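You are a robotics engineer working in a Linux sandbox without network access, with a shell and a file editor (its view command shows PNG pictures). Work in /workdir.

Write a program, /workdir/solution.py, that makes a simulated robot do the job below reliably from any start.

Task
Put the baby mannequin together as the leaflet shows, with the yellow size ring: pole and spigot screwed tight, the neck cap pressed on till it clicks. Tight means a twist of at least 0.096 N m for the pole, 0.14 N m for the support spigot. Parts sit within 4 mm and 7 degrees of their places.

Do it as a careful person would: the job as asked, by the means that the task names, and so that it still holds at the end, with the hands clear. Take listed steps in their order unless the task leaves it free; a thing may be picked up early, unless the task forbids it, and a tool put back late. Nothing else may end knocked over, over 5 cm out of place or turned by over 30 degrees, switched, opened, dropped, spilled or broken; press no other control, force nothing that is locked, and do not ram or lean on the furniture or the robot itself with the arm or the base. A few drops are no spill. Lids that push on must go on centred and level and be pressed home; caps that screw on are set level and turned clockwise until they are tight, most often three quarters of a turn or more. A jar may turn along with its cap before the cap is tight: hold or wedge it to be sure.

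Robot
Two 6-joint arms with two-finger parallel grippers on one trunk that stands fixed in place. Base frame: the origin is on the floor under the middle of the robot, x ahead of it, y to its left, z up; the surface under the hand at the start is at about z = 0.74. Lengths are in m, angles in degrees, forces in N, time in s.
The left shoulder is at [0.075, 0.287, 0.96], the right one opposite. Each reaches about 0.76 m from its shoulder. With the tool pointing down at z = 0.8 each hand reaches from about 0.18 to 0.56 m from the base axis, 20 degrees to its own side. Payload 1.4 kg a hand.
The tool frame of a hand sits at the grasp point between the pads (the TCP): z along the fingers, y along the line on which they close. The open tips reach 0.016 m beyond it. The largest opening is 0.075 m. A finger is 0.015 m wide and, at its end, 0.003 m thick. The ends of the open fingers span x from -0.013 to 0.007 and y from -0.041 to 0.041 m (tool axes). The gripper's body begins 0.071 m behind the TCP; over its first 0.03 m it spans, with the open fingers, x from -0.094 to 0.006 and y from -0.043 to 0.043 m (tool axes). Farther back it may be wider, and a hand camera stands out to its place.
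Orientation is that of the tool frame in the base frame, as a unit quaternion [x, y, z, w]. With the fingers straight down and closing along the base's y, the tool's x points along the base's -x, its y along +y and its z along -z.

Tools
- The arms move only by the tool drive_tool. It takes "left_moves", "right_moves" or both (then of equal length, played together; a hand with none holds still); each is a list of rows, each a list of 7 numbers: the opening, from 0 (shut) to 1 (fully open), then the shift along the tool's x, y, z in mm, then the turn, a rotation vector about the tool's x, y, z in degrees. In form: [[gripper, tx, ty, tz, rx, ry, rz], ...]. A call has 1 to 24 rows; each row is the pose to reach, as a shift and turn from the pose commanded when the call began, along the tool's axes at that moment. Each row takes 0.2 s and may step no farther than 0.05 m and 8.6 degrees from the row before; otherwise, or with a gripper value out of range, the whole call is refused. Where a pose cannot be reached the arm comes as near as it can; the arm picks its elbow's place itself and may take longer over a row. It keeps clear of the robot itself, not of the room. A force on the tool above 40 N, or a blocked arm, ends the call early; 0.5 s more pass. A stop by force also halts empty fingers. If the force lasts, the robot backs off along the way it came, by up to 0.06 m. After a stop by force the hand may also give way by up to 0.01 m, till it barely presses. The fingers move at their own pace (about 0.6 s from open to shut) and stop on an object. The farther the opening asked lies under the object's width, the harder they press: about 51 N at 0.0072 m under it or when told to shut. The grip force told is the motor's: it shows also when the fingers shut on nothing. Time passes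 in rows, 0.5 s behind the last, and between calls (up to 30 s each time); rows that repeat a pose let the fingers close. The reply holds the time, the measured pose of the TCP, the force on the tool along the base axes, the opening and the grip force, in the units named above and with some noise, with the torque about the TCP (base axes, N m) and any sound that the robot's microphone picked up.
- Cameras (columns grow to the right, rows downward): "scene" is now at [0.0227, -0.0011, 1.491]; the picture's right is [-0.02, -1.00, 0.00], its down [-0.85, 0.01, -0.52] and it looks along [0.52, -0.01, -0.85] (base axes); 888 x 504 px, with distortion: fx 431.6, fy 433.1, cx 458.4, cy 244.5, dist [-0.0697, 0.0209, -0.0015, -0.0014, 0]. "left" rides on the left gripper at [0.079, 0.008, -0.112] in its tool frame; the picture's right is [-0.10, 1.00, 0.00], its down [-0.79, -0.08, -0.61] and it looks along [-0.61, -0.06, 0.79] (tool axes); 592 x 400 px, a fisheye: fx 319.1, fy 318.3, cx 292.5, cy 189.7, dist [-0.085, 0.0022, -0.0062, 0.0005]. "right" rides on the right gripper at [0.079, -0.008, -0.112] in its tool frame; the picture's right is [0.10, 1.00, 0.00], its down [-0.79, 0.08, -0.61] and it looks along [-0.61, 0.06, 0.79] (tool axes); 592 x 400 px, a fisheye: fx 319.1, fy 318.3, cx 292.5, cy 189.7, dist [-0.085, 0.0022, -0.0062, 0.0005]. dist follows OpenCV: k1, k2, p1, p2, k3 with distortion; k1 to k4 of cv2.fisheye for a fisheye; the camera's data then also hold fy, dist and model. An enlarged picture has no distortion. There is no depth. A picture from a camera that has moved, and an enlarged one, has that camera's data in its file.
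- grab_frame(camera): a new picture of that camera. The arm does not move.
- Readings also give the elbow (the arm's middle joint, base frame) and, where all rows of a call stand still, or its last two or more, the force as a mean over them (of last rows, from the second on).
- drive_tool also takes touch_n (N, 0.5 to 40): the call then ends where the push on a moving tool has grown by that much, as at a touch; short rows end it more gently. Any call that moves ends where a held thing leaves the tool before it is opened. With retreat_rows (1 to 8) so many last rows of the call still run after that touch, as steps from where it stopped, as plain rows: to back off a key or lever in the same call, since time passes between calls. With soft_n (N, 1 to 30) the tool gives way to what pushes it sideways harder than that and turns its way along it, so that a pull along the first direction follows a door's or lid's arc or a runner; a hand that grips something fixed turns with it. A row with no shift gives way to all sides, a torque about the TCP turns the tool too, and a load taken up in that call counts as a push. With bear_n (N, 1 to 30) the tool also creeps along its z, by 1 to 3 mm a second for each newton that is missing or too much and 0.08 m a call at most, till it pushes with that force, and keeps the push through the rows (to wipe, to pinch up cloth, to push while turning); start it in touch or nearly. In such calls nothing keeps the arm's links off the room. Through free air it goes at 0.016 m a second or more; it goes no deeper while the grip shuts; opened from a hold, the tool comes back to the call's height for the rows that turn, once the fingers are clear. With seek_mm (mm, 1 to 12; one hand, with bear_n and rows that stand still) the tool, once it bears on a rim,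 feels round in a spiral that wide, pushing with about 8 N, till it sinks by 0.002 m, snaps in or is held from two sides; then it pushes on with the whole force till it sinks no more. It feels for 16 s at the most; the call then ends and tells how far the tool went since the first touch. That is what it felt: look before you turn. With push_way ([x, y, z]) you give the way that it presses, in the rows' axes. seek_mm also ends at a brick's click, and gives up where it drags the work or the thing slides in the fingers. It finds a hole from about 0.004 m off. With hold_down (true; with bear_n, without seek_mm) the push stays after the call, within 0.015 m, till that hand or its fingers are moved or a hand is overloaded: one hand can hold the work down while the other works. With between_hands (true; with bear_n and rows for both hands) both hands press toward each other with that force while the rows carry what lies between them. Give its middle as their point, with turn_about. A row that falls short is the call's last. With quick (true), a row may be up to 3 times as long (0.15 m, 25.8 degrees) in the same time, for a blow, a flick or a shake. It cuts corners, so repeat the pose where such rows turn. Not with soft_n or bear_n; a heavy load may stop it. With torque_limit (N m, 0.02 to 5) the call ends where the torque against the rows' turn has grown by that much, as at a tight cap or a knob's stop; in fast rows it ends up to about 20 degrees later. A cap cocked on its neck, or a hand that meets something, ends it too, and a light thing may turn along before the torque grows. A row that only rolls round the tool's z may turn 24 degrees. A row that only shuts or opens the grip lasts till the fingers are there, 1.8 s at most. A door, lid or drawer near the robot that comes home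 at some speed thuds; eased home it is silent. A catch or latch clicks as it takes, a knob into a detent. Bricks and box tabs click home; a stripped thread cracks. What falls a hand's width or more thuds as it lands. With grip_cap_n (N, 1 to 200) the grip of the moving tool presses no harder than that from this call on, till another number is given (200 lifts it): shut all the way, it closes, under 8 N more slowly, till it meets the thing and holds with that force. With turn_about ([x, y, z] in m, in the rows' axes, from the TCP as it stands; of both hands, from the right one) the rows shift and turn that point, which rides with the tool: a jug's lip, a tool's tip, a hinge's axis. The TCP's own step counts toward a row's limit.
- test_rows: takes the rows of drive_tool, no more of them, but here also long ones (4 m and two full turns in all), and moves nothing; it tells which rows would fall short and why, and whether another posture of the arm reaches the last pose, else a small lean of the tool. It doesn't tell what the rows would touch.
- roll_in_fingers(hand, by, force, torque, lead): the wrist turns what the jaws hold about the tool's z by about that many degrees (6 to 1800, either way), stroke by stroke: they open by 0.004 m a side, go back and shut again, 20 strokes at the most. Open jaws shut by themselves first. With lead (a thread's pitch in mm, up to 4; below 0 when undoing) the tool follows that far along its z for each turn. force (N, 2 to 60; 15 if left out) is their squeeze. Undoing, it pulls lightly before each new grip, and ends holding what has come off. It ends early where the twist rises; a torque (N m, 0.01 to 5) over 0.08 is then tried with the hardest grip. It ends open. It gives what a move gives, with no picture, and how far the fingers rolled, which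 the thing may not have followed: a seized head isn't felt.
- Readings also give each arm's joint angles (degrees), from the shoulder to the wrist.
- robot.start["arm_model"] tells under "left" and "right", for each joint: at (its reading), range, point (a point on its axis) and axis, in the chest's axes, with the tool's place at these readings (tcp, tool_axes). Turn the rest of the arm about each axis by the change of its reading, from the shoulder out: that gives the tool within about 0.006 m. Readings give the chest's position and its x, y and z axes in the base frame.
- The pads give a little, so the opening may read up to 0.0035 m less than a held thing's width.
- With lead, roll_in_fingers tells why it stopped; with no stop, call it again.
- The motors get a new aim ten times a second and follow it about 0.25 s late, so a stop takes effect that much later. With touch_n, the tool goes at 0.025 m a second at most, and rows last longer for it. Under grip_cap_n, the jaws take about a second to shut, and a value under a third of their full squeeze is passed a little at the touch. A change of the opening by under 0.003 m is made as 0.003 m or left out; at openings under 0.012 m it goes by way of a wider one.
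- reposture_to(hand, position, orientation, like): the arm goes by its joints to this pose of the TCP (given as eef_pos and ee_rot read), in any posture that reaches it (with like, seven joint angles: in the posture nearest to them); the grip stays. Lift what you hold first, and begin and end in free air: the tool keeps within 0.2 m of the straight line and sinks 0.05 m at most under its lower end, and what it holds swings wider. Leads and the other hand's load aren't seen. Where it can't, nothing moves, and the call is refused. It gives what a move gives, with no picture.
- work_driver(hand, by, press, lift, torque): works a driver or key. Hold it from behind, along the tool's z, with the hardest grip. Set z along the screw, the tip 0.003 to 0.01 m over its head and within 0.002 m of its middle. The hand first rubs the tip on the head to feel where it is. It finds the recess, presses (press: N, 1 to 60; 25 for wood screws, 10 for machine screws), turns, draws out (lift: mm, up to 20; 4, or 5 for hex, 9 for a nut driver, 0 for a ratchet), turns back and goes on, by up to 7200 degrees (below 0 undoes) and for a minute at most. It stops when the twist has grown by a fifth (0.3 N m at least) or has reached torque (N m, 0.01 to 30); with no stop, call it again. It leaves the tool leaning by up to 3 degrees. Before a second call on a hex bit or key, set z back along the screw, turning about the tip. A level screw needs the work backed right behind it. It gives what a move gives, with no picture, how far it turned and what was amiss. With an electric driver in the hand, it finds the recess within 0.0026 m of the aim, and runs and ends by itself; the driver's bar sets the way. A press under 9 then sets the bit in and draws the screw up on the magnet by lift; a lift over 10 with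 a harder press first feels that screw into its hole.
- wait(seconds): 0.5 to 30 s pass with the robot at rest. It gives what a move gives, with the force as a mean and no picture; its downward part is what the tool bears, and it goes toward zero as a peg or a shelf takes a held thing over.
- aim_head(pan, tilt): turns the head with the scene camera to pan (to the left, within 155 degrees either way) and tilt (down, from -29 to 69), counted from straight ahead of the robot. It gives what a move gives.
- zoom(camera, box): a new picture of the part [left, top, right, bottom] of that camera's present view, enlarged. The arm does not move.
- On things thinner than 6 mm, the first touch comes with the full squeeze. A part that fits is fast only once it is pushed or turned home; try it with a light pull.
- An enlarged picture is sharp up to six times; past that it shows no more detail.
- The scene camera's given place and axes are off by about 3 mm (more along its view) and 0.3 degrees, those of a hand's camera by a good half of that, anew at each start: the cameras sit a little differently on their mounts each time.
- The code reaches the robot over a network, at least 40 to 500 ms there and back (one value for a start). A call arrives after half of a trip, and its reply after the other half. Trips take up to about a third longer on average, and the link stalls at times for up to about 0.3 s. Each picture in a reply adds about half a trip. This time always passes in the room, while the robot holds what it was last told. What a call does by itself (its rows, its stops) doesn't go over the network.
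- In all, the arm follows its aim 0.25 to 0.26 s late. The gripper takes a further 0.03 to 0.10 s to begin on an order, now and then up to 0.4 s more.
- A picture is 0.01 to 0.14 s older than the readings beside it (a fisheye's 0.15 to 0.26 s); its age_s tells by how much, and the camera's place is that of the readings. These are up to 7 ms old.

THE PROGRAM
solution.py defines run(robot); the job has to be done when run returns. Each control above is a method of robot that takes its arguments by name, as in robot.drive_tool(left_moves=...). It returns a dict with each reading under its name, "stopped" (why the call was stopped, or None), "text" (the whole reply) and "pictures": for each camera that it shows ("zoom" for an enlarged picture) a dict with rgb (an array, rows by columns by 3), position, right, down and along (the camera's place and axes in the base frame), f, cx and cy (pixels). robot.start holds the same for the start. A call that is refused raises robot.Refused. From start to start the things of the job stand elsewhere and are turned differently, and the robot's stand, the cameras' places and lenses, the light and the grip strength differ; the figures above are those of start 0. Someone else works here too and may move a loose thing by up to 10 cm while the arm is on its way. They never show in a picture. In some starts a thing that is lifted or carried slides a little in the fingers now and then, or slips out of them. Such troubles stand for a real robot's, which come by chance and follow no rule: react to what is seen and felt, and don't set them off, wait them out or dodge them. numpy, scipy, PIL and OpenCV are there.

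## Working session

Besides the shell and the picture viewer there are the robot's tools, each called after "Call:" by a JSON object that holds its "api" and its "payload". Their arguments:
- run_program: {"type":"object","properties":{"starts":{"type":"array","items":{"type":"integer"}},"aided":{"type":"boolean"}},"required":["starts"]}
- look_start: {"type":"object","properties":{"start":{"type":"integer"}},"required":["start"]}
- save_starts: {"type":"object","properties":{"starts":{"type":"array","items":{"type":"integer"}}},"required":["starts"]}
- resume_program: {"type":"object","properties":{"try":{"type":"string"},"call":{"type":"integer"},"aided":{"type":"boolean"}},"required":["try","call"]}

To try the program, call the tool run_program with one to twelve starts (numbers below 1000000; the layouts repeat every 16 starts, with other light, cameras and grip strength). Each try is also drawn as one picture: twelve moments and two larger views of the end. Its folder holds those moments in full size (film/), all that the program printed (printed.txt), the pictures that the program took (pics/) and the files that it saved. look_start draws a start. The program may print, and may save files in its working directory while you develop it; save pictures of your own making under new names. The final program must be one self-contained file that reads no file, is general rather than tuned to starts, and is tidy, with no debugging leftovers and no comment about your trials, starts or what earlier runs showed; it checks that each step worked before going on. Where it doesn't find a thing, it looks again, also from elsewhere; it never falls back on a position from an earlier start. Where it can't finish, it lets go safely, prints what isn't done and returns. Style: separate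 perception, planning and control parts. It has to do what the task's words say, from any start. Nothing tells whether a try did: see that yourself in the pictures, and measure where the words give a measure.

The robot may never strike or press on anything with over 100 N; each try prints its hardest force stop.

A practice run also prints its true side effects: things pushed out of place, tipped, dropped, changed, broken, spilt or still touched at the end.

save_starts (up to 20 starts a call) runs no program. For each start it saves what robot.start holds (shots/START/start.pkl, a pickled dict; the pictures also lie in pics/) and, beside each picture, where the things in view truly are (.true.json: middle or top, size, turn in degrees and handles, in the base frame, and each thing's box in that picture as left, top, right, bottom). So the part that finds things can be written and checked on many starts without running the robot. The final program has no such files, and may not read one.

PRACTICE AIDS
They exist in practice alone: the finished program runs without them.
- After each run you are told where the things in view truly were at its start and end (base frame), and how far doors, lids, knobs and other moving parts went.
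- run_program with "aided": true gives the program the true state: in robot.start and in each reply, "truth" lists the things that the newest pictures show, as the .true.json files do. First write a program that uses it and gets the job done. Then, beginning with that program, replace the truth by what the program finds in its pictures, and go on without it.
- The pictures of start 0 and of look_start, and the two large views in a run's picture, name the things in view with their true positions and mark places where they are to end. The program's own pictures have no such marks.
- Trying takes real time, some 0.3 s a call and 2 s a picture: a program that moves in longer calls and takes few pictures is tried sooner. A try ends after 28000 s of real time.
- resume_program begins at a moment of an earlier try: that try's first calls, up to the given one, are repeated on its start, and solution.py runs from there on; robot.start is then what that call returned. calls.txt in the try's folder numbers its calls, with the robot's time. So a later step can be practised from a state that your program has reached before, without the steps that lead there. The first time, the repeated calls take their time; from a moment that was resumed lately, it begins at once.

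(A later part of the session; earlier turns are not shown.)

Call:
{"api": "run_program", "payload": {"starts": [32,33,34,35,36,37,38,39], "aided": true}}

```text
start 32: the program ran to its end; ended at 44 s after 42 calls; force stops 0; side effects: none; picture: runs/028_start32/film.png
truly, at the start (base frame, m): mannequin foot middle [0.409, 0.007, 0.756], turned 81.0 degrees; cover ring middle [0.497, -0.16, 0.746], turned -68.0 degrees; yellow size ring middle [0.408, -0.484, 0.749], turned 152.0 degrees; hip piece middle [0.462, 0.229, 0.807], turned -91.0 degrees; waist piece middle [0.61, 0.21, 0.787], turned 86.0 degrees; chest piece middle [0.45, 0.413, 0.809], turned 167.0 degrees; neck piece middle [0.362, -0.368, 0.761], turned 148.0 degrees; mannequin arm middle [0.601, -0.433, 0.763], turned 52.0 degrees; mannequin arm middle [0.546, 0.045, 0.762], turned -38.0 degrees; pole middle [0.419, -0.164, 0.749], turned -9.0 degrees; support spigot middle [0.61, -0.113, 0.752], turned 59.0 degrees; neck cap middle [0.511, -0.36, 0.753], turned -85.0 degrees; peg board middle [0.36, -0.222, 0.752], turned -83.0 degrees; blue size ring middle [0.472, -0.29, 0.749], turned -90.0 degrees; arm holder middle [0.63, -0.234, 0.817], turned -88.0 degrees
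truly, at the end (base frame, m): mannequin foot middle [0.409, 0.007, 0.756], turned 81.0 degrees; cover ring middle [0.497, -0.16, 0.746], turned -68.0 degrees; yellow size ring middle [0.408, -0.484, 0.749], turned 152.0 degrees; hip piece middle [0.462, 0.229, 0.807], turned -91.0 degrees; waist piece middle [0.61, 0.21, 0.787], turned 86.0 degrees; chest piece middle [0.45, 0.413, 0.809], turned 167.0 degrees; neck piece middle [0.362, -0.368, 0.761], turned 148.0 degrees; mannequin arm middle [0.601, -0.433, 0.763], turned 52.0 degrees; mannequin arm middle [0.546, 0.045, 0.762], turned -38.0 degrees; pole middle [0.419, -0.164, 0.749], turned -9.0 degrees; support spigot middle [0.61, -0.113, 0.752], turned 59.0 degrees; neck cap middle [0.511, -0.36, 0.753], turned -85.0 degrees; peg board middle [0.36, -0.222, 0.752], turned -83.0 degrees; blue size ring middle [0.472, -0.29, 0.749], turned -90.0 degrees

start 33: the program ran to its end; ended at 49 s after 42 calls; force stops 0; side effects: none; picture: runs/028_start33/film.png
truly, at the start (base frame, m): mannequin foot middle [0.426, 0.123, 0.756], turned 6.0 degrees; cover ring middle [0.286, 0.18, 0.746], turned 14.0 degrees; yellow size ring middle [0.697, -0.1, 0.749], turned 88.0 degrees; hip piece middle [0.441, 0.307, 0.807], turned 168.0 degrees; waist piece middle [0.616, 0.194, 0.787], turned 89.0 degrees; chest piece middle [0.516, 0.529, 0.809], turned -53.0 degrees; neck piece middle [0.332, -0.286, 0.761], turned -158.0 degrees; mannequin arm middle [0.617, -0.104, 0.772], turned 0.0 degrees; mannequin arm middle [0.467, -0.027, 0.761], turned -62.0 degrees; pole middle [0.407, 0.026, 0.749], turned -80.0 degrees; support spigot middle [0.451, -0.26, 0.752], turned -93.0 degrees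; neck cap middle [0.556, -0.229, 0.753], turned 14.0 degrees; returns tray middle [0.49, -0.73, 0.775], turned -86.0 degrees; blue size ring middle [0.422, -0.19, 0.749], turned -90.0 degrees; peg board middle [0.332, -0.09, 0.752], turned -90.0 degrees; arm holder middle [0.517, -0.106, 0.817], turned -90.0 degrees
truly, at the end (base frame, m): mannequin foot middle [0.426, 0.123, 0.756], turned 6.0 degrees; cover ring middle [0.286, 0.18, 0.746], turned 14.0 degrees; yellow size ring middle [0.697, -0.1, 0.749], turned 88.0 degrees; hip piece middle [0.441, 0.307, 0.807], turned 168.0 degrees; waist piece middle [0.616, 0.194, 0.787], turned 89.0 degrees; chest piece middle [0.516, 0.529, 0.809], turned -53.0 degrees; neck piece middle [0.332, -0.286, 0.761], turned -158.0 degrees; mannequin arm middle [0.617, -0.104, 0.772], turned 0.0 degrees; mannequin arm middle [0.467, -0.027, 0.761], turned -62.0 degrees; pole middle [0.407, 0.026, 0.749], turned -80.0 degrees; support spigot middle [0.451, -0.26, 0.752], turned -93.0 degrees; neck cap middle [0.556, -0.229, 0.753], turned 14.0 degrees; returns tray middle [0.49, -0.73, 0.775], turned -86.0 degrees

start 34: the program ran to its end; ended at 48 s after 42 calls; force stops 0; side effects: none; picture: runs/028_start34/film.png
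truly, at the start (base frame, m): mannequin foot middle [0.522, 0.111, 0.756], turned -92.0 degrees; cover ring middle [0.351, 0.062, 0.746], turned -22.0 degrees; yellow size ring middle [0.506, -0.018, 0.749], turned 169.0 degrees; hip piece middle [0.392, 0.361, 0.807], turned -144.0 degrees; waist piece middle [0.615, 0.43, 0.787], turned 91.0 degrees; chest piece middle [0.439, 0.58, 0.809], turned 60.0 degrees; neck piece middle [0.476, -0.35, 0.761], turned 138.0 degrees; mannequin arm middle [0.611, -0.176, 0.767], turned 21.0 degrees; mannequin arm middle [0.504, -0.134, 0.763], turned 20.0 degrees; pole middle [0.346, 0.173, 0.749], turned -50.0 degrees; support spigot middle [0.337, -0.302, 0.752], turned 119.0 degrees; neck cap middle [0.666, -0.296, 0.753], turned -106.0 degrees; blue size ring middle [0.471, -0.188, 0.749], turned -89.0 degrees; peg board middle [0.382, -0.09, 0.752], turned -90.0 degrees; arm holder middle [0.569, -0.136, 0.817], turned -89.0 degrees; returns tray middle [0.54, -0.73, 0.775], turned -86.0 degrees
truly, at the end (base frame, m): mannequin foot middle [0.522, 0.111, 0.756], turned -92.0 degrees; cover ring middle [0.351, 0.062, 0.746], turned -22.0 degrees; yellow size ring middle [0.506, -0.018, 0.749], turned 169.0 degrees; hip piece middle [0.392, 0.361, 0.807], turned -144.0 degrees; waist piece middle [0.615, 0.43, 0.787], turned 91.0 degrees; chest piece middle [0.439, 0.58, 0.809], turned 60.0 degrees; neck piece middle [0.476, -0.35, 0.761], turned 138.0 degrees; mannequin arm middle [0.611, -0.176, 0.767], turned 21.0 degrees; mannequin arm middle [0.504, -0.134, 0.763], turned 20.0 degrees; pole middle [0.346, 0.173, 0.749], turned -50.0 degrees; support spigot middle [0.337, -0.302, 0.752], turned 119.0 degrees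; neck cap middle [0.666, -0.296, 0.753], turned -106.0 degrees

start 35: the program ran to its end; ended at 45 s after 42 calls; force stops 0; side effects: none; picture: runs/028_start35/film.png
truly, at the start (base frame, m): mannequin foot middle [0.482, 0.18, 0.756], turned 89.0 degrees; cover ring middle [0.342, 0.165, 0.746], turned 66.0 degrees; yellow size ring middle [0.368, -0.184, 0.749], turned 93.0 degrees; hip piece middle [0.358, 0.404, 0.807], turned -85.0 degrees; waist piece middle [0.54, 0.391, 0.787], turned -78.0 degrees; chest piece middle [0.543, 0.596, 0.809], turned -82.0 degrees; neck piece middle [0.682, -0.009, 0.761], turned 69.0 degrees; mannequin arm middle [0.488, -0.01, 0.763], turned 142.0 degrees; mannequin arm middle [0.567, -0.153, 0.809], turned -43.0 degrees; pole middle [0.521, -0.242, 0.749], turned 100.0 degrees; support spigot middle [0.428, 0.054, 0.752], turned 133.0 degrees; neck cap middle [0.321, -0.263, 0.753], turned -54.0 degrees; peg board middle [0.332, -0.04, 0.752], turned -90.0 degrees; blue size ring middle [0.422, -0.14, 0.749], turned -90.0 degrees; arm holder middle [0.52, -0.09, 0.817], turned -90.0 degrees; returns tray middle [0.49, -0.68, 0.775], turned -86.0 degrees
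truly, at the end (base frame, m): mannequin foot middle [0.482, 0.18, 0.756], turned 89.0 degrees; cover ring middle [0.342, 0.165, 0.746], turned 66.0 degrees; yellow size ring middle [0.368, -0.184, 0.749], turned 93.0 degrees; hip piece middle [0.358, 0.404, 0.807], turned -85.0 degrees; waist piece middle [0.54, 0.391, 0.787], turned -78.0 degrees; chest piece middle [0.543, 0.596, 0.809], turned -82.0 degrees; neck piece middle [0.682, -0.009, 0.761], turned 69.0 degrees; mannequin arm middle [0.488, -0.01, 0.763], turned 142.0 degrees; mannequin arm middle [0.567, -0.153, 0.809], turned -43.0 degrees; pole middle [0.521, -0.242, 0.749], turned 100.0 degrees; support spigot middle [0.428, 0.054, 0.752], turned 133.0 degrees; neck cap middle [0.321, -0.263, 0.753], turned -54.0 degrees; returns tray middle [0.49, -0.68, 0.775], turned -86.0 degrees

start 36: the program ran to its end; ended at 63 s after 42 calls; force stops 0; side effects: none; picture: runs/028_start36/film.png
truly, at the start (base frame, m): mannequin foot middle [0.494, 0.128, 0.756], turned 95.0 degrees; cover ring middle [0.733, 0.037, 0.746], turned -103.0 degrees; yellow size ring middle [0.346, 0.039, 0.749], turned 95.0 degrees; hip piece middle [0.399, 0.346, 0.807], turned -80.0 degrees; waist piece middle [0.568, 0.358, 0.787], turned -84.0 degrees; chest piece middle [0.464, 0.579, 0.809], turned 14.0 degrees; neck piece middle [0.575, -0.281, 0.761], turned 77.0 degrees; mannequin arm middle [0.461, -0.253, 0.762], turned -145.0 degrees; mannequin arm middle [0.468, -0.111, 0.761], turned -25.0 degrees; pole middle [0.311, 0.228, 0.749], turned 38.0 degrees; support spigot middle [0.692, 0.099, 0.752], turned 84.0 degrees; neck cap middle [0.497, -0.305, 0.753], turned 83.0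 degrees; blue size ring middle [0.472, -0.19, 0.749], turned -90.0 degrees; peg board middle [0.379, -0.091, 0.752], turned -91.0 degrees; arm holder middle [0.561, -0.149, 0.817], turned -85.0 degrees; returns tray middle [0.54, -0.73, 0.775], turned -86.0 degrees
truly, at the end (base frame, m): mannequin foot middle [0.494, 0.128, 0.756], turned 95.0 degrees; cover ring middle [0.733, 0.037, 0.746], turned -103.0 degrees; yellow size ring middle [0.346, 0.039, 0.749], turned 95.0 degrees; hip piece middle [0.399, 0.346, 0.807], turned -80.0 degrees; waist piece middle [0.568, 0.358, 0.787], turned -84.0 degrees; chest piece middle [0.464, 0.579, 0.809], turned 14.0 degrees; neck piece middle [0.575, -0.281, 0.761], turned 77.0 degrees; mannequin arm middle [0.461, -0.253, 0.762], turned -145.0 degrees; mannequin arm middle [0.468, -0.111, 0.761], turned -25.0 degrees; pole middle [0.311, 0.228, 0.749], turned 38.0 degrees; support spigot middle [0.692, 0.099, 0.752], turned 84.0 degrees; neck cap middle [0.497, -0.305, 0.753], turned 83.0 degrees

start 37: the program ran to its end; ended at 44 s after 42 calls; force stops 0; side effects: none; picture: runs/028_start37/film.png
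truly, at the start (base frame, m): mannequin foot middle [0.5, 0.12, 0.756], turned -90.0 degrees; cover ring middle [0.354, 0.022, 0.746], turned 27.0 degrees; yellow size ring middle [0.683, 0.089, 0.749], turned -60.0 degrees; hip piece middle [0.4, 0.34, 0.807], turned -80.0 degrees; waist piece middle [0.575, 0.347, 0.787], turned -104.0 degrees; chest piece middle [0.566, 0.549, 0.809], turned 45.0 degrees; neck piece middle [0.709, -0.109, 0.761], turned 80.0 degrees; mannequin arm middle [0.558, -0.34, 0.762], turned 72.0 degrees; mannequin arm middle [0.492, -0.115, 0.763], turned 109.0 degrees; pole middle [0.412, -0.167, 0.761], turned -152.0 degrees; support spigot middle [0.613, -0.022, 0.752], turned -14.0 degrees; neck cap middle [0.488, -0.379, 0.753], turned 115.0 degrees; blue size ring middle [0.478, -0.201, 0.749], turned -101.0 degrees; peg board middle [0.39, -0.118, 0.752], turned -96.0 degrees
truly, at the end (base frame, m): mannequin foot middle [0.5, 0.12, 0.756], turned -90.0 degrees; cover ring middle [0.354, 0.022, 0.746], turned 27.0 degrees; yellow size ring middle [0.683, 0.089, 0.749], turned -60.0 degrees; hip piece middle [0.4, 0.34, 0.807], turned -80.0 degrees; waist piece middle [0.575, 0.347, 0.787], turned -104.0 degrees; chest piece middle [0.566, 0.549, 0.809], turned 45.0 degrees; neck piece middle [0.709, -0.109, 0.761], turned 80.0 degrees; mannequin arm middle [0.558, -0.34, 0.762], turned 72.0 degrees; mannequin arm middle [0.492, -0.115, 0.763], turned 109.0 degrees; pole middle [0.412, -0.167, 0.761], turned -152.0 degrees; support spigot middle [0.613, -0.022, 0.752], turned -14.0 degrees; neck cap middle [0.488, -0.379, 0.753], turned 115.0 degrees

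start 38: the program ran to its end; ended at 44 s after 42 calls; force stops 0; side effects: none; picture: runs/028_start38/film.png
truly, at the start (base frame, m): mannequin foot middle [0.508, 0.155, 0.756], turned -87.0 degrees; cover ring middle [0.559, 0.015, 0.746], turned 19.0 degrees; yellow size ring middle [0.67, 0.144, 0.749], turned 118.0 degrees; hip piece middle [0.389, 0.368, 0.807], turned -87.0 degrees; waist piece middle [0.588, 0.357, 0.787], turned 79.0 degrees; chest piece middle [0.543, 0.565, 0.809], turned 131.0 degrees; neck piece middle [0.44, -0.269, 0.761], turned 156.0 degrees; mannequin arm middle [0.604, -0.348, 0.763], turned 47.0 degrees; mannequin arm middle [0.687, -0.121, 0.763], turned -123.0 degrees; pole middle [0.385, 0.015, 0.749], turned 162.0 degrees; support spigot middle [0.402, -0.057, 0.765], turned 106.0 degrees; neck cap middle [0.408, -0.382, 0.753], turned -104.0 degrees; peg board middle [0.427, -0.073, 0.752], turned -61.0 degrees; returns tray middle [0.54, -0.73, 0.775], turned -86.0 degrees; blue size ring middle [0.472, -0.19, 0.749], turned -90.0 degrees; arm holder middle [0.617, -0.15, 0.817], turned -64.0 degrees
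truly, at the end (base frame, m): mannequin foot middle [0.508, 0.155, 0.756], turned -87.0 degrees; cover ring middle [0.559, 0.015, 0.746], turned 19.0 degrees; yellow size ring middle [0.67, 0.144, 0.749], turned 118.0 degrees; hip piece middle [0.389, 0.368, 0.807], turned -87.0 degrees; waist piece middle [0.588, 0.357, 0.787], turned 79.0 degrees; chest piece middle [0.543, 0.565, 0.809], turned 131.0 degrees; neck piece middle [0.44, -0.269, 0.761], turned 156.0 degrees; mannequin arm middle [0.604, -0.348, 0.763], turned 47.0 degrees; mannequin arm middle [0.687, -0.121, 0.763], turned -123.0 degrees; pole middle [0.385, 0.015, 0.749], turned 162.0 degrees; support spigot middle [0.402, -0.057, 0.765], turned 106.0 degrees; neck cap middle [0.408, -0.382, 0.753], turned -104.0 degrees

start 39: the program ran to its end; ended at 58 s after 42 calls; force stops 0; side effects: none; picture: runs/028_start39/film.png
truly, at the start (base frame, m): mannequin foot middle [0.559, 0.179, 0.756], turned 86.0 degrees; cover ring middle [0.422, -0.192, 0.746], turned 153.0 degrees; yellow size ring middle [0.739, -0.131, 0.749], turned 28.0 degrees; hip piece middle [0.456, 0.374, 0.807], turned -80.0 degrees; waist piece middle [0.608, 0.393, 0.787], turned -87.0 degrees; chest piece middle [0.526, 0.592, 0.809], turned -34.0 degrees; neck piece middle [0.47, -0.293, 0.761], turned -149.0 degrees; mannequin arm middle [0.64, 0.026, 0.764], turned -96.0 degrees; mannequin arm middle [0.555, -0.028, 0.764], turned 28.0 degrees; pole middle [0.391, 0.188, 0.749], turned -110.0 degrees; support spigot middle [0.456, -0.13, 0.752], turned -81.0 degrees; neck cap middle [0.567, -0.229, 0.753], turned 102.0 degrees; peg board middle [0.436, -0.037, 0.752], turned -87.0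 degrees; blue size ring middle [0.522, -0.14, 0.749], turned -90.0 degrees
truly, at the end (base frame, m): mannequin foot middle [0.559, 0.179, 0.756], turned 86.0 degrees; cover ring middle [0.422, -0.192, 0.746], turned 153.0 degrees; yellow size ring middle [0.739, -0.131, 0.749], turned 28.0 degrees; hip piece middle [0.456, 0.374, 0.807], turned -80.0 degrees; waist piece middle [0.608, 0.393, 0.787], turned -87.0 degrees; chest piece middle [0.526, 0.592, 0.809], turned -34.0 degrees; neck piece middle [0.47, -0.293, 0.761], turned -149.0 degrees; mannequin arm middle [0.64, 0.026, 0.764], turned -96.0 degrees; mannequin arm middle [0.555, -0.028, 0.764], turned 28.0 degrees; pole middle [0.391, 0.188, 0.749], turned -110.0 degrees; support spigot middle [0.456, -0.13, 0.752], turned -81.0 degrees; neck cap middle [0.567, -0.229, 0.753], turned 102.0 degrees
```

Call:
{"api": "run_program", "payload": {"starts": [40,41,42,43,44,45,46,47], "aided": true}}

```text
start 40: the program ran to its end; ended at 57 s after 42 calls; force stops 0; side effects: none; picture: runs/029_start40/film.png
truly, at the start (base frame, m): mannequin foot middle [0.481, 0.01, 0.756], turned -74.0 degrees; cover ring middle [0.736, 0.004, 0.746], turned 77.0 degrees; yellow size ring middle [0.431, -0.319, 0.749], turned 128.0 degrees; hip piece middle [0.465, 0.242, 0.807], turned -84.0 degrees; waist piece middle [0.66, 0.243, 0.787], turned -101.0 degrees; chest piece middle [0.491, 0.474, 0.809], turned 148.0 degrees; neck piece middle [0.416, -0.431, 0.761], turned 164.0 degrees; mannequin arm middle [0.697, -0.265, 0.812], turned -32.0 degrees; mannequin arm middle [0.578, -0.236, 0.808], turned 173.0 degrees; pole middle [0.518, -0.102, 0.749], turned 54.0 degrees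; support spigot middle [0.678, -0.136, 0.752], turned 22.0 degrees; neck cap middle [0.54, -0.466, 0.753], turned 30.0 degrees; peg board middle [0.44, -0.186, 0.752], turned -88.0 degrees; blue size ring middle [0.534, -0.281, 0.749], turned -105.0 degrees; arm holder middle [0.642, -0.258, 0.817], turned -105.0 degrees
truly, at the end (base frame, m): mannequin foot middle [0.481, 0.01, 0.756], turned -74.0 degrees; cover ring middle [0.736, 0.004, 0.746], turned 77.0 degrees; yellow size ring middle [0.431, -0.319, 0.749], turned 128.0 degrees; hip piece middle [0.465, 0.242, 0.807], turned -84.0 degrees; waist piece middle [0.66, 0.243, 0.787], turned -101.0 degrees; chest piece middle [0.491, 0.474, 0.809], turned 148.0 degrees; neck piece middle [0.416, -0.431, 0.761], turned 164.0 degrees; mannequin arm middle [0.697, -0.265, 0.812], turned -32.0 degrees; mannequin arm middle [0.578, -0.236, 0.808], turned 173.0 degrees; pole middle [0.518, -0.102, 0.749], turned 54.0 degrees; support spigot middle [0.678, -0.136, 0.752], turned 22.0 degrees; neck cap middle [0.54, -0.466, 0.753], turned 30.0 degrees

start 41: the program ran to its end; ended at 52 s after 42 calls; force stops 0; side effects: none; picture: runs/029_start41/film.png
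truly, at the start (base frame, m): mannequin foot middle [0.504, 0.062, 0.756], turned -99.0 degrees; cover ring middle [0.677, 0.091, 0.746], turned 112.0 degrees; yellow size ring middle [0.346, 0.111, 0.749], turned -87.0 degrees; hip piece middle [0.409, 0.366, 0.807], turned -86.0 degrees; waist piece middle [0.604, 0.301, 0.787], turned 155.0 degrees; chest piece middle [0.584, 0.506, 0.809], turned -55.0 degrees; neck piece middle [0.367, -0.261, 0.761], turned -94.0 degrees; mannequin arm middle [0.614, -0.322, 0.762], turned -141.0 degrees; mannequin arm middle [0.629, -0.094, 0.761], turned -45.0 degrees; pole middle [0.424, -0.185, 0.749], turned 157.0 degrees; support spigot middle [0.601, -0.035, 0.752], turned 59.0 degrees; neck cap middle [0.368, -0.389, 0.753], turned -99.0 degrees; peg board middle [0.351, -0.111, 0.752], turned -90.0 degrees; blue size ring middle [0.442, -0.211, 0.749], turned -90.0 degrees; returns tray middle [0.54, -0.78, 0.775], turned -86.0 degrees
truly, at the end (base frame, m): mannequin foot middle [0.504, 0.062, 0.756], turned -99.0 degrees; cover ring middle [0.677, 0.091, 0.746], turned 112.0 degrees; yellow size ring middle [0.346, 0.111, 0.749], turned -87.0 degrees; hip piece middle [0.409, 0.366, 0.807], turned -86.0 degrees; waist piece middle [0.604, 0.301, 0.787], turned 155.0 degrees; chest piece middle [0.584, 0.506, 0.809], turned -55.0 degrees; neck piece middle [0.367, -0.261, 0.761], turned -94.0 degrees; mannequin arm middle [0.614, -0.322, 0.762], turned -141.0 degrees; mannequin arm middle [0.629, -0.094, 0.761], turned -45.0 degrees; pole middle [0.424, -0.185, 0.749], turned 157.0 degrees; support spigot middle [0.601, -0.035, 0.752], turned 59.0 degrees; neck cap middle [0.368, -0.389, 0.753], turned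 -99.0 degrees

start 42: the program ran to its end; ended at 45 s after 42 calls; force stops 0; side effects: none; picture: runs/029_start42/film.png
truly, at the start (base frame, m): mannequin foot middle [0.471, 0.12, 0.756], turned 179.0 degrees; cover ring middle [0.632, 0.173, 0.746], turned -161.0 degrees; yellow size ring middle [0.598, -0.34, 0.749], turned 140.0 degrees; hip piece middle [0.405, 0.323, 0.807], turned -88.0 degrees; waist piece middle [0.573, 0.324, 0.787], turned -9.0 degrees; chest piece middle [0.484, 0.575, 0.809], turned 42.0 degrees; neck piece middle [0.4, -0.34, 0.761], turned 38.0 degrees; mannequin arm middle [0.631, -0.267, 0.761], turned 153.0 degrees; mannequin arm middle [0.693, -0.014, 0.763], turned 4.0 degrees; pole middle [0.324, -0.26, 0.749], turned -12.0 degrees; support spigot middle [0.529, -0.306, 0.752], turned 131.0 degrees; neck cap middle [0.671, -0.326, 0.753], turned 1.0 degrees; peg board middle [0.382, -0.09, 0.752], turned -90.0 degrees; blue size ring middle [0.564, -0.223, 0.749], turned -67.0 degrees; arm holder middle [0.635, -0.138, 0.817], turned -67.0 degrees
truly, at the end (base frame, m): mannequin foot middle [0.471, 0.12, 0.756], turned 179.0 degrees; cover ring middle [0.632, 0.173, 0.746], turned -161.0 degrees; yellow size ring middle [0.598, -0.34, 0.749], turned 140.0 degrees; hip piece middle [0.405, 0.323, 0.807], turned -88.0 degrees; waist piece middle [0.573, 0.324, 0.787], turned -9.0 degrees; chest piece middle [0.484, 0.575, 0.809], turned 42.0 degrees; neck piece middle [0.4, -0.34, 0.761], turned 38.0 degrees; mannequin arm middle [0.631, -0.267, 0.761], turned 153.0 degrees; mannequin arm middle [0.693, -0.014, 0.763], turned 4.0 degrees; pole middle [0.324, -0.26, 0.749], turned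 -12.0 degrees; support spigot middle [0.529, -0.306, 0.752], turned 131.0 degrees; neck cap middle [0.671, -0.326, 0.753], turned 1.0 degrees

start 43: the program ran to its end; ended at 50 s after 42 calls; force stops 0; side effects: none; picture: runs/029_start43/film.png
truly, at the start (base frame, m): mannequin foot middle [0.384, 0.008, 0.756], turned 76.0 degrees; cover ring middle [0.454, -0.147, 0.746], turned -92.0 degrees; yellow size ring middle [0.483, -0.456, 0.749], turned -16.0 degrees; hip piece middle [0.472, 0.216, 0.807], turned -100.0 degrees; waist piece middle [0.645, 0.004, 0.787], turned -47.0 degrees; chest piece middle [0.473, 0.379, 0.809], turned 178.0 degrees; neck piece middle [0.464, -0.352, 0.761], turned -179.0 degrees; mannequin arm middle [0.603, -0.13, 0.763], turned -128.0 degrees; mannequin arm middle [0.449, -0.072, 0.763], turned 101.0 degrees; pole middle [0.66, -0.271, 0.749], turned -139.0 degrees; support spigot middle [0.582, -0.396, 0.752], turned -52.0 degrees; neck cap middle [0.365, -0.441, 0.753], turned -168.0 degrees; peg board middle [0.372, -0.189, 0.752], turned -88.0 degrees; blue size ring middle [0.472, -0.29, 0.749], turned -90.0 degrees; arm holder middle [0.562, -0.232, 0.817], turned -88.0 degrees
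truly, at the end (base frame, m): mannequin foot middle [0.384, 0.008, 0.756], turned 76.0 degrees; cover ring middle [0.454, -0.147, 0.746], turned -92.0 degrees; yellow size ring middle [0.483, -0.456, 0.749], turned -16.0 degrees; hip piece middle [0.472, 0.216, 0.807], turned -100.0 degrees; waist piece middle [0.645, 0.004, 0.787], turned -47.0 degrees; chest piece middle [0.473, 0.379, 0.809], turned 178.0 degrees; neck piece middle [0.464, -0.352, 0.761], turned -179.0 degrees; mannequin arm middle [0.603, -0.13, 0.763], turned -128.0 degrees; mannequin arm middle [0.449, -0.072, 0.763], turned 101.0 degrees; pole middle [0.66, -0.271, 0.749], turned -139.0 degrees; support spigot middle [0.582, -0.396, 0.752], turned -52.0 degrees; neck cap middle [0.365, -0.441, 0.753], turned -168.0 degrees

start 44: the program ran to its end; ended at 50 s after 42 calls; force stops 0; side effects: none; picture: runs/029_start44/film.png
truly, at the start (base frame, m): mannequin foot middle [0.508, 0.225, 0.756], turned 5.0 degrees; cover ring middle [0.347, 0.228, 0.746], turned 176.0 degrees; yellow size ring middle [0.585, 0.086, 0.749], turned -106.0 degrees; hip piece middle [0.395, 0.421, 0.807], turned -78.0 degrees; waist piece middle [0.586, 0.43, 0.787], turned -163.0 degrees; chest piece middle [0.382, 0.604, 0.809], turned 17.0 degrees; neck piece middle [0.391, -0.253, 0.761], turned -157.0 degrees; mannequin arm middle [0.566, -0.169, 0.766], turned -51.0 degrees; mannequin arm middle [0.513, -0.078, 0.761], turned 26.0 degrees; pole middle [0.507, -0.2, 0.749], turned -158.0 degrees; support spigot middle [0.358, 0.284, 0.752], turned 118.0 degrees; neck cap middle [0.572, -0.244, 0.753], turned -123.0 degrees; returns tray middle [0.54, -0.63, 0.775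], turned -86.0 degrees; peg board middle [0.382, 0.01, 0.752], turned -90.0 degrees; arm holder middle [0.577, -0.026, 0.817], turned -88.0 degrees; blue size ring middle [0.473, -0.082, 0.749], turned -90.0 degrees
truly, at the end (base frame, m): mannequin foot middle [0.508, 0.225, 0.756], turned 5.0 degrees; cover ring middle [0.347, 0.228, 0.746], turned 176.0 degrees; yellow size ring middle [0.585, 0.086, 0.749], turned -106.0 degrees; hip piece middle [0.395, 0.421, 0.807], turned -78.0 degrees; waist piece middle [0.586, 0.43, 0.787], turned -163.0 degrees; chest piece middle [0.382, 0.604, 0.809], turned 17.0 degrees; neck piece middle [0.391, -0.253, 0.761], turned -157.0 degrees; mannequin arm middle [0.566, -0.169, 0.766], turned -51.0 degrees; mannequin arm middle [0.513, -0.078, 0.761], turned 26.0 degrees; pole middle [0.507, -0.2, 0.749], turned -158.0 degrees; support spigot middle [0.358, 0.284, 0.752], turned 118.0 degrees; neck cap middle [0.572, -0.244, 0.753], turned -123.0 degrees; returns tray middle [0.54, -0.63, 0.775], turned -86.0 degrees

start 45: the program ran to its end; ended at 69 s after 42 calls; force stops 0; side effects: none; picture: runs/029_start45/film.png
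truly, at the start (base frame, m): mannequin foot middle [0.55, 0.12, 0.756], turned -90.0 degrees; cover ring middle [0.406, 0.054, 0.746], turned -18.0 degrees; yellow size ring middle [0.535, -0.077, 0.749], turned -23.0 degrees; hip piece middle [0.452, 0.33, 0.807], turned -84.0 degrees; waist piece middle [0.65, 0.321, 0.787], turned -129.0 degrees; chest piece middle [0.546, 0.555, 0.809], turned -150.0 degrees; neck piece middle [0.409, -0.219, 0.761], turned -100.0 degrees; mannequin arm middle [0.692, -0.309, 0.762], turned 130.0 degrees; mannequin arm middle [0.702, 0.04, 0.762], turned -106.0 degrees; pole middle [0.385, 0.003, 0.749], turned 136.0 degrees; support spigot middle [0.465, -0.067, 0.758], turned -45.0 degrees; neck cap middle [0.487, -0.314, 0.753], turned 108.0 degrees; peg board middle [0.416, -0.093, 0.752], turned -91.0 degrees; blue size ring middle [0.522, -0.19, 0.749], turned -90.0 degrees
truly, at the end (base frame, m): mannequin foot middle [0.55, 0.12, 0.756], turned -90.0 degrees; cover ring middle [0.406, 0.054, 0.746], turned -18.0 degrees; yellow size ring middle [0.535, -0.077, 0.749], turned -23.0 degrees; hip piece middle [0.452, 0.33, 0.807], turned -84.0 degrees; waist piece middle [0.65, 0.321, 0.787], turned -129.0 degrees; chest piece middle [0.546, 0.555, 0.809], turned -150.0 degrees; neck piece middle [0.409, -0.219, 0.761], turned -100.0 degrees; mannequin arm middle [0.692, -0.309, 0.762], turned 130.0 degrees; mannequin arm middle [0.702, 0.04, 0.762], turned -106.0 degrees; pole middle [0.385, 0.003, 0.749], turned 136.0 degrees; support spigot middle [0.465, -0.067, 0.758], turned -45.0 degrees; neck cap middle [0.487, -0.314, 0.753], turned 108.0 degrees

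start 46: the program ran to its end; ended at 46 s after 42 calls; force stops 0; side effects: none; picture: runs/029_start46/film.png
truly, at the start (base frame, m): mannequin foot middle [0.464, 0.159, 0.756], turned -174.0 degrees; cover ring middle [0.633, -0.243, 0.746], turned -4.0 degrees; yellow size ring middle [0.415, -0.295, 0.749], turned 19.0 degrees; hip piece middle [0.494, 0.379, 0.807], turned -82.0 degrees; waist piece middle [0.701, 0.131, 0.787], turned -68.0 degrees; chest piece middle [0.473, 0.615, 0.809], turned 172.0 degrees; neck piece middle [0.379, -0.199, 0.761], turned -17.0 degrees; mannequin arm middle [0.687, -0.184, 0.761], turned -175.0 degrees; mannequin arm middle [0.551, -0.037, 0.766], turned -160.0 degrees; pole middle [0.317, -0.167, 0.749], turned -68.0 degrees; support spigot middle [0.671, -0.044, 0.752], turned 2.0 degrees; neck cap middle [0.515, -0.236, 0.753], turned 95.0 degrees; peg board middle [0.382, -0.04, 0.752], turned -90.0 degrees; blue size ring middle [0.472, -0.14, 0.749], turned -90.0 degrees; returns tray middle [0.54, -0.68, 0.775], turned -86.0 degrees; arm holder middle [0.564, -0.104, 0.817], turned -88.0 degrees
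truly, at the end (base frame, m): mannequin foot middle [0.464, 0.159, 0.756], turned -174.0 degrees; cover ring middle [0.633, -0.243, 0.746], turned -4.0 degrees; yellow size ring middle [0.415, -0.295, 0.749], turned 19.0 degrees; hip piece middle [0.494, 0.379, 0.807], turned -82.0 degrees; waist piece middle [0.701, 0.131, 0.787], turned -68.0 degrees; chest piece middle [0.473, 0.615, 0.809], turned 172.0 degrees; neck piece middle [0.379, -0.199, 0.761], turned -17.0 degrees; mannequin arm middle [0.687, -0.184, 0.761], turned -175.0 degrees; mannequin arm middle [0.551, -0.037, 0.766], turned -160.0 degrees; pole middle [0.317, -0.167, 0.749], turned -68.0 degrees; support spigot middle [0.671, -0.044, 0.752], turned 2.0 degrees; neck cap middle [0.515, -0.236, 0.753], turned 95.0 degrees

start 47: the program ran to its end; ended at 53 s after 42 calls; force stops 0; side effects: none; picture: runs/029_start47/film.png
truly, at the start (base frame, m): mannequin foot middle [0.454, 0.017, 0.756], turned -178.0 degrees; cover ring middle [0.697, -0.17, 0.746], turned 123.0 degrees; yellow size ring middle [0.385, -0.383, 0.749], turned 176.0 degrees; hip piece middle [0.469, 0.278, 0.807], turned 87.0 degrees; waist piece middle [0.646, 0.153, 0.787], turned 93.0 degrees; chest piece middle [0.496, 0.458, 0.809], turned -165.0 degrees; neck piece middle [0.451, -0.426, 0.761], turned 173.0 degrees; mannequin arm middle [0.565, -0.031, 0.762], turned 30.0 degrees; mannequin arm middle [0.475, -0.285, 0.761], turned -101.0 degrees; pole middle [0.528, -0.393, 0.749], turned 116.0 degrees; support spigot middle [0.317, -0.217, 0.752], turned 167.0 degrees; neck cap middle [0.552, -0.486, 0.753], turned 167.0 degrees; peg board middle [0.381, -0.24, 0.752],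 turned -90.0 degrees; arm holder middle [0.514, -0.199, 0.817], turned -123.0 degrees; blue size ring middle [0.472, -0.34, 0.749], turned -90.0 degrees
truly, at the end (base frame, m): mannequin foot middle [0.454, 0.017, 0.756], turned -178.0 degrees; cover ring middle [0.697, -0.17, 0.746], turned 123.0 degrees; yellow size ring middle [0.385, -0.383, 0.749], turned 176.0 degrees; hip piece middle [0.469, 0.278, 0.807], turned 87.0 degrees; waist piece middle [0.646, 0.153, 0.787], turned 93.0 degrees; chest piece middle [0.496, 0.458, 0.809], turned -165.0 degrees; neck piece middle [0.451, -0.426, 0.761], turned 173.0 degrees; mannequin arm middle [0.565, -0.031, 0.762], turned 30.0 degrees; mannequin arm middle [0.475, -0.285, 0.761], turned -101.0 degrees; pole middle [0.528, -0.393, 0.749], turned 116.0 degrees; support spigot middle [0.317, -0.217, 0.752], turned 167.0 degrees; neck cap middle [0.552, -0.486, 0.753], turned 167.0 degrees; blue size ring middle [0.472, -0.34, 0.749], turned -90.0 degrees; peg board middle [0.381, -0.24, 0.752], turned -90.0 degrees
```

```bash
cd /workdir; ls -d runs/02[89]*; df -h /workdir | tail -1
```

```text
runs/028_start32
runs/028_start33
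runs/028_start34
runs/028_start35
runs/028_start36
runs/028_start37
runs/028_start38
runs/028_start39
runs/029_start40
runs/029_start41
runs/029_start42
runs/029_start43
runs/029_start44
runs/029_start45
runs/029_start46
runs/029_start47
/dev/vda        252G  3.6G   78G   5% /
```

```bash
cd /workdir && ls -la src dev exp && wc -l src/*.py
```

```text
dev:
total 820
drwxr-xr-x 2 agent agent   4096 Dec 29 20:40 .
drwxr-xr-x 9 agent agent   4096 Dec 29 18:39 ..
-rw-r--r-- 1 agent agent    762 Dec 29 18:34 arms010.pkl
-rwxr-xr-x 1 agent agent    265 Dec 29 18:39 build.sh
-rw-r--r-- 1 agent agent   1094 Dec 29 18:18 cams009.pkl
-rw-r--r-- 1 agent agent   2585 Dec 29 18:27 errfit.py
-rw-r--r-- 1 agent agent   7159 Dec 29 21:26 harness.py
-rw-r--r-- 1 agent agent   3874 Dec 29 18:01 kin0.py
-rw-r--r-- 1 agent agent   2757 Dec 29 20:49 lib.py
-rw-r--r-- 1 agent agent 759791 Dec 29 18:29 loc010.pkl
-rw-r--r-- 1 agent agent   1436 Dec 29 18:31 lying010.pkl
-rwxr-xr-x 1 agent agent    732 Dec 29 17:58 mont.py
-rw-r--r-- 1 agent agent   2919 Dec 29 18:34 params.json
-rw-r--r-- 1 agent agent   2507 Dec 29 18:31 params_bak.json
-rw-r--r-- 1 agent agent   9490 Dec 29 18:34 shapefit.py
-rw-r--r-- 1 agent agent    583 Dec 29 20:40 showlog.py
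-rw-r--r-- 1 agent agent    812 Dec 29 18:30 world010.py

exp:
total 20
drwxr-xr-x 2 agent agent 4096 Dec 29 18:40 .
drwxr-xr-x 9 agent agent 4096 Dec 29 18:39 ..
-rw-r--r-- 1 agent agent 8540 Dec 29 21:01 e1.py

src:
total 128
drwxr-xr-x 2 agent agent  4096 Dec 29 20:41 .
drwxr-xr-x 9 agent agent  4096 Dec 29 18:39 ..
-rw-r--r-- 1 agent agent  1988 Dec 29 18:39 00_head.py
-rw-r--r-- 1 agent agent  5756 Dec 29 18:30 10_shapes.py
-rw-r--r-- 1 agent agent  4303 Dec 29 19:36 15_parts.py
-rw-r--r-- 1 agent agent 11992 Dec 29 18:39 20_fit.py
-rw-r--r-- 1 agent agent  4328 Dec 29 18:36 40_kin.py
-rw-r--r-- 1 agent agent  9211 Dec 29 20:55 45_hand.py
-rw-r--r-- 1 agent agent  3802 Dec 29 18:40 47_cell.py
-rw-r--r-- 1 agent agent  5214 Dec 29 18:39 50_room.py
-rw-r--r-- 1 agent agent  4388 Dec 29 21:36 52_grasps.py
-rw-r--r-- 1 agent agent  1779 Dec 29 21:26 53_joints.py
-rw-r--r-- 1 agent agent 10414 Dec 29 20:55 55_plans.py
-rw-r--r-- 1 agent agent  9245 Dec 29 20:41 60_motion.py
-rw-r--r-- 1 agent agent  5168 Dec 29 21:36 65_insert.py
-rw-r--r-- 1 agent agent  9647 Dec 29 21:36 70_skills.py
   99 src/00_head.py
  112 src/10_shapes.py
   83 src/15_parts.py
  255 src/20_fit.py
   91 src/40_kin.py
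  181 src/45_hand.py
   80 src/47_cell.py
  105 src/50_room.py
   95 src/52_grasps.py
   37 src/53_joints.py
  195 src/55_plans.py
  176 src/60_motion.py
  112 src/65_insert.py
  183 src/70_skills.py
 1804 total
```

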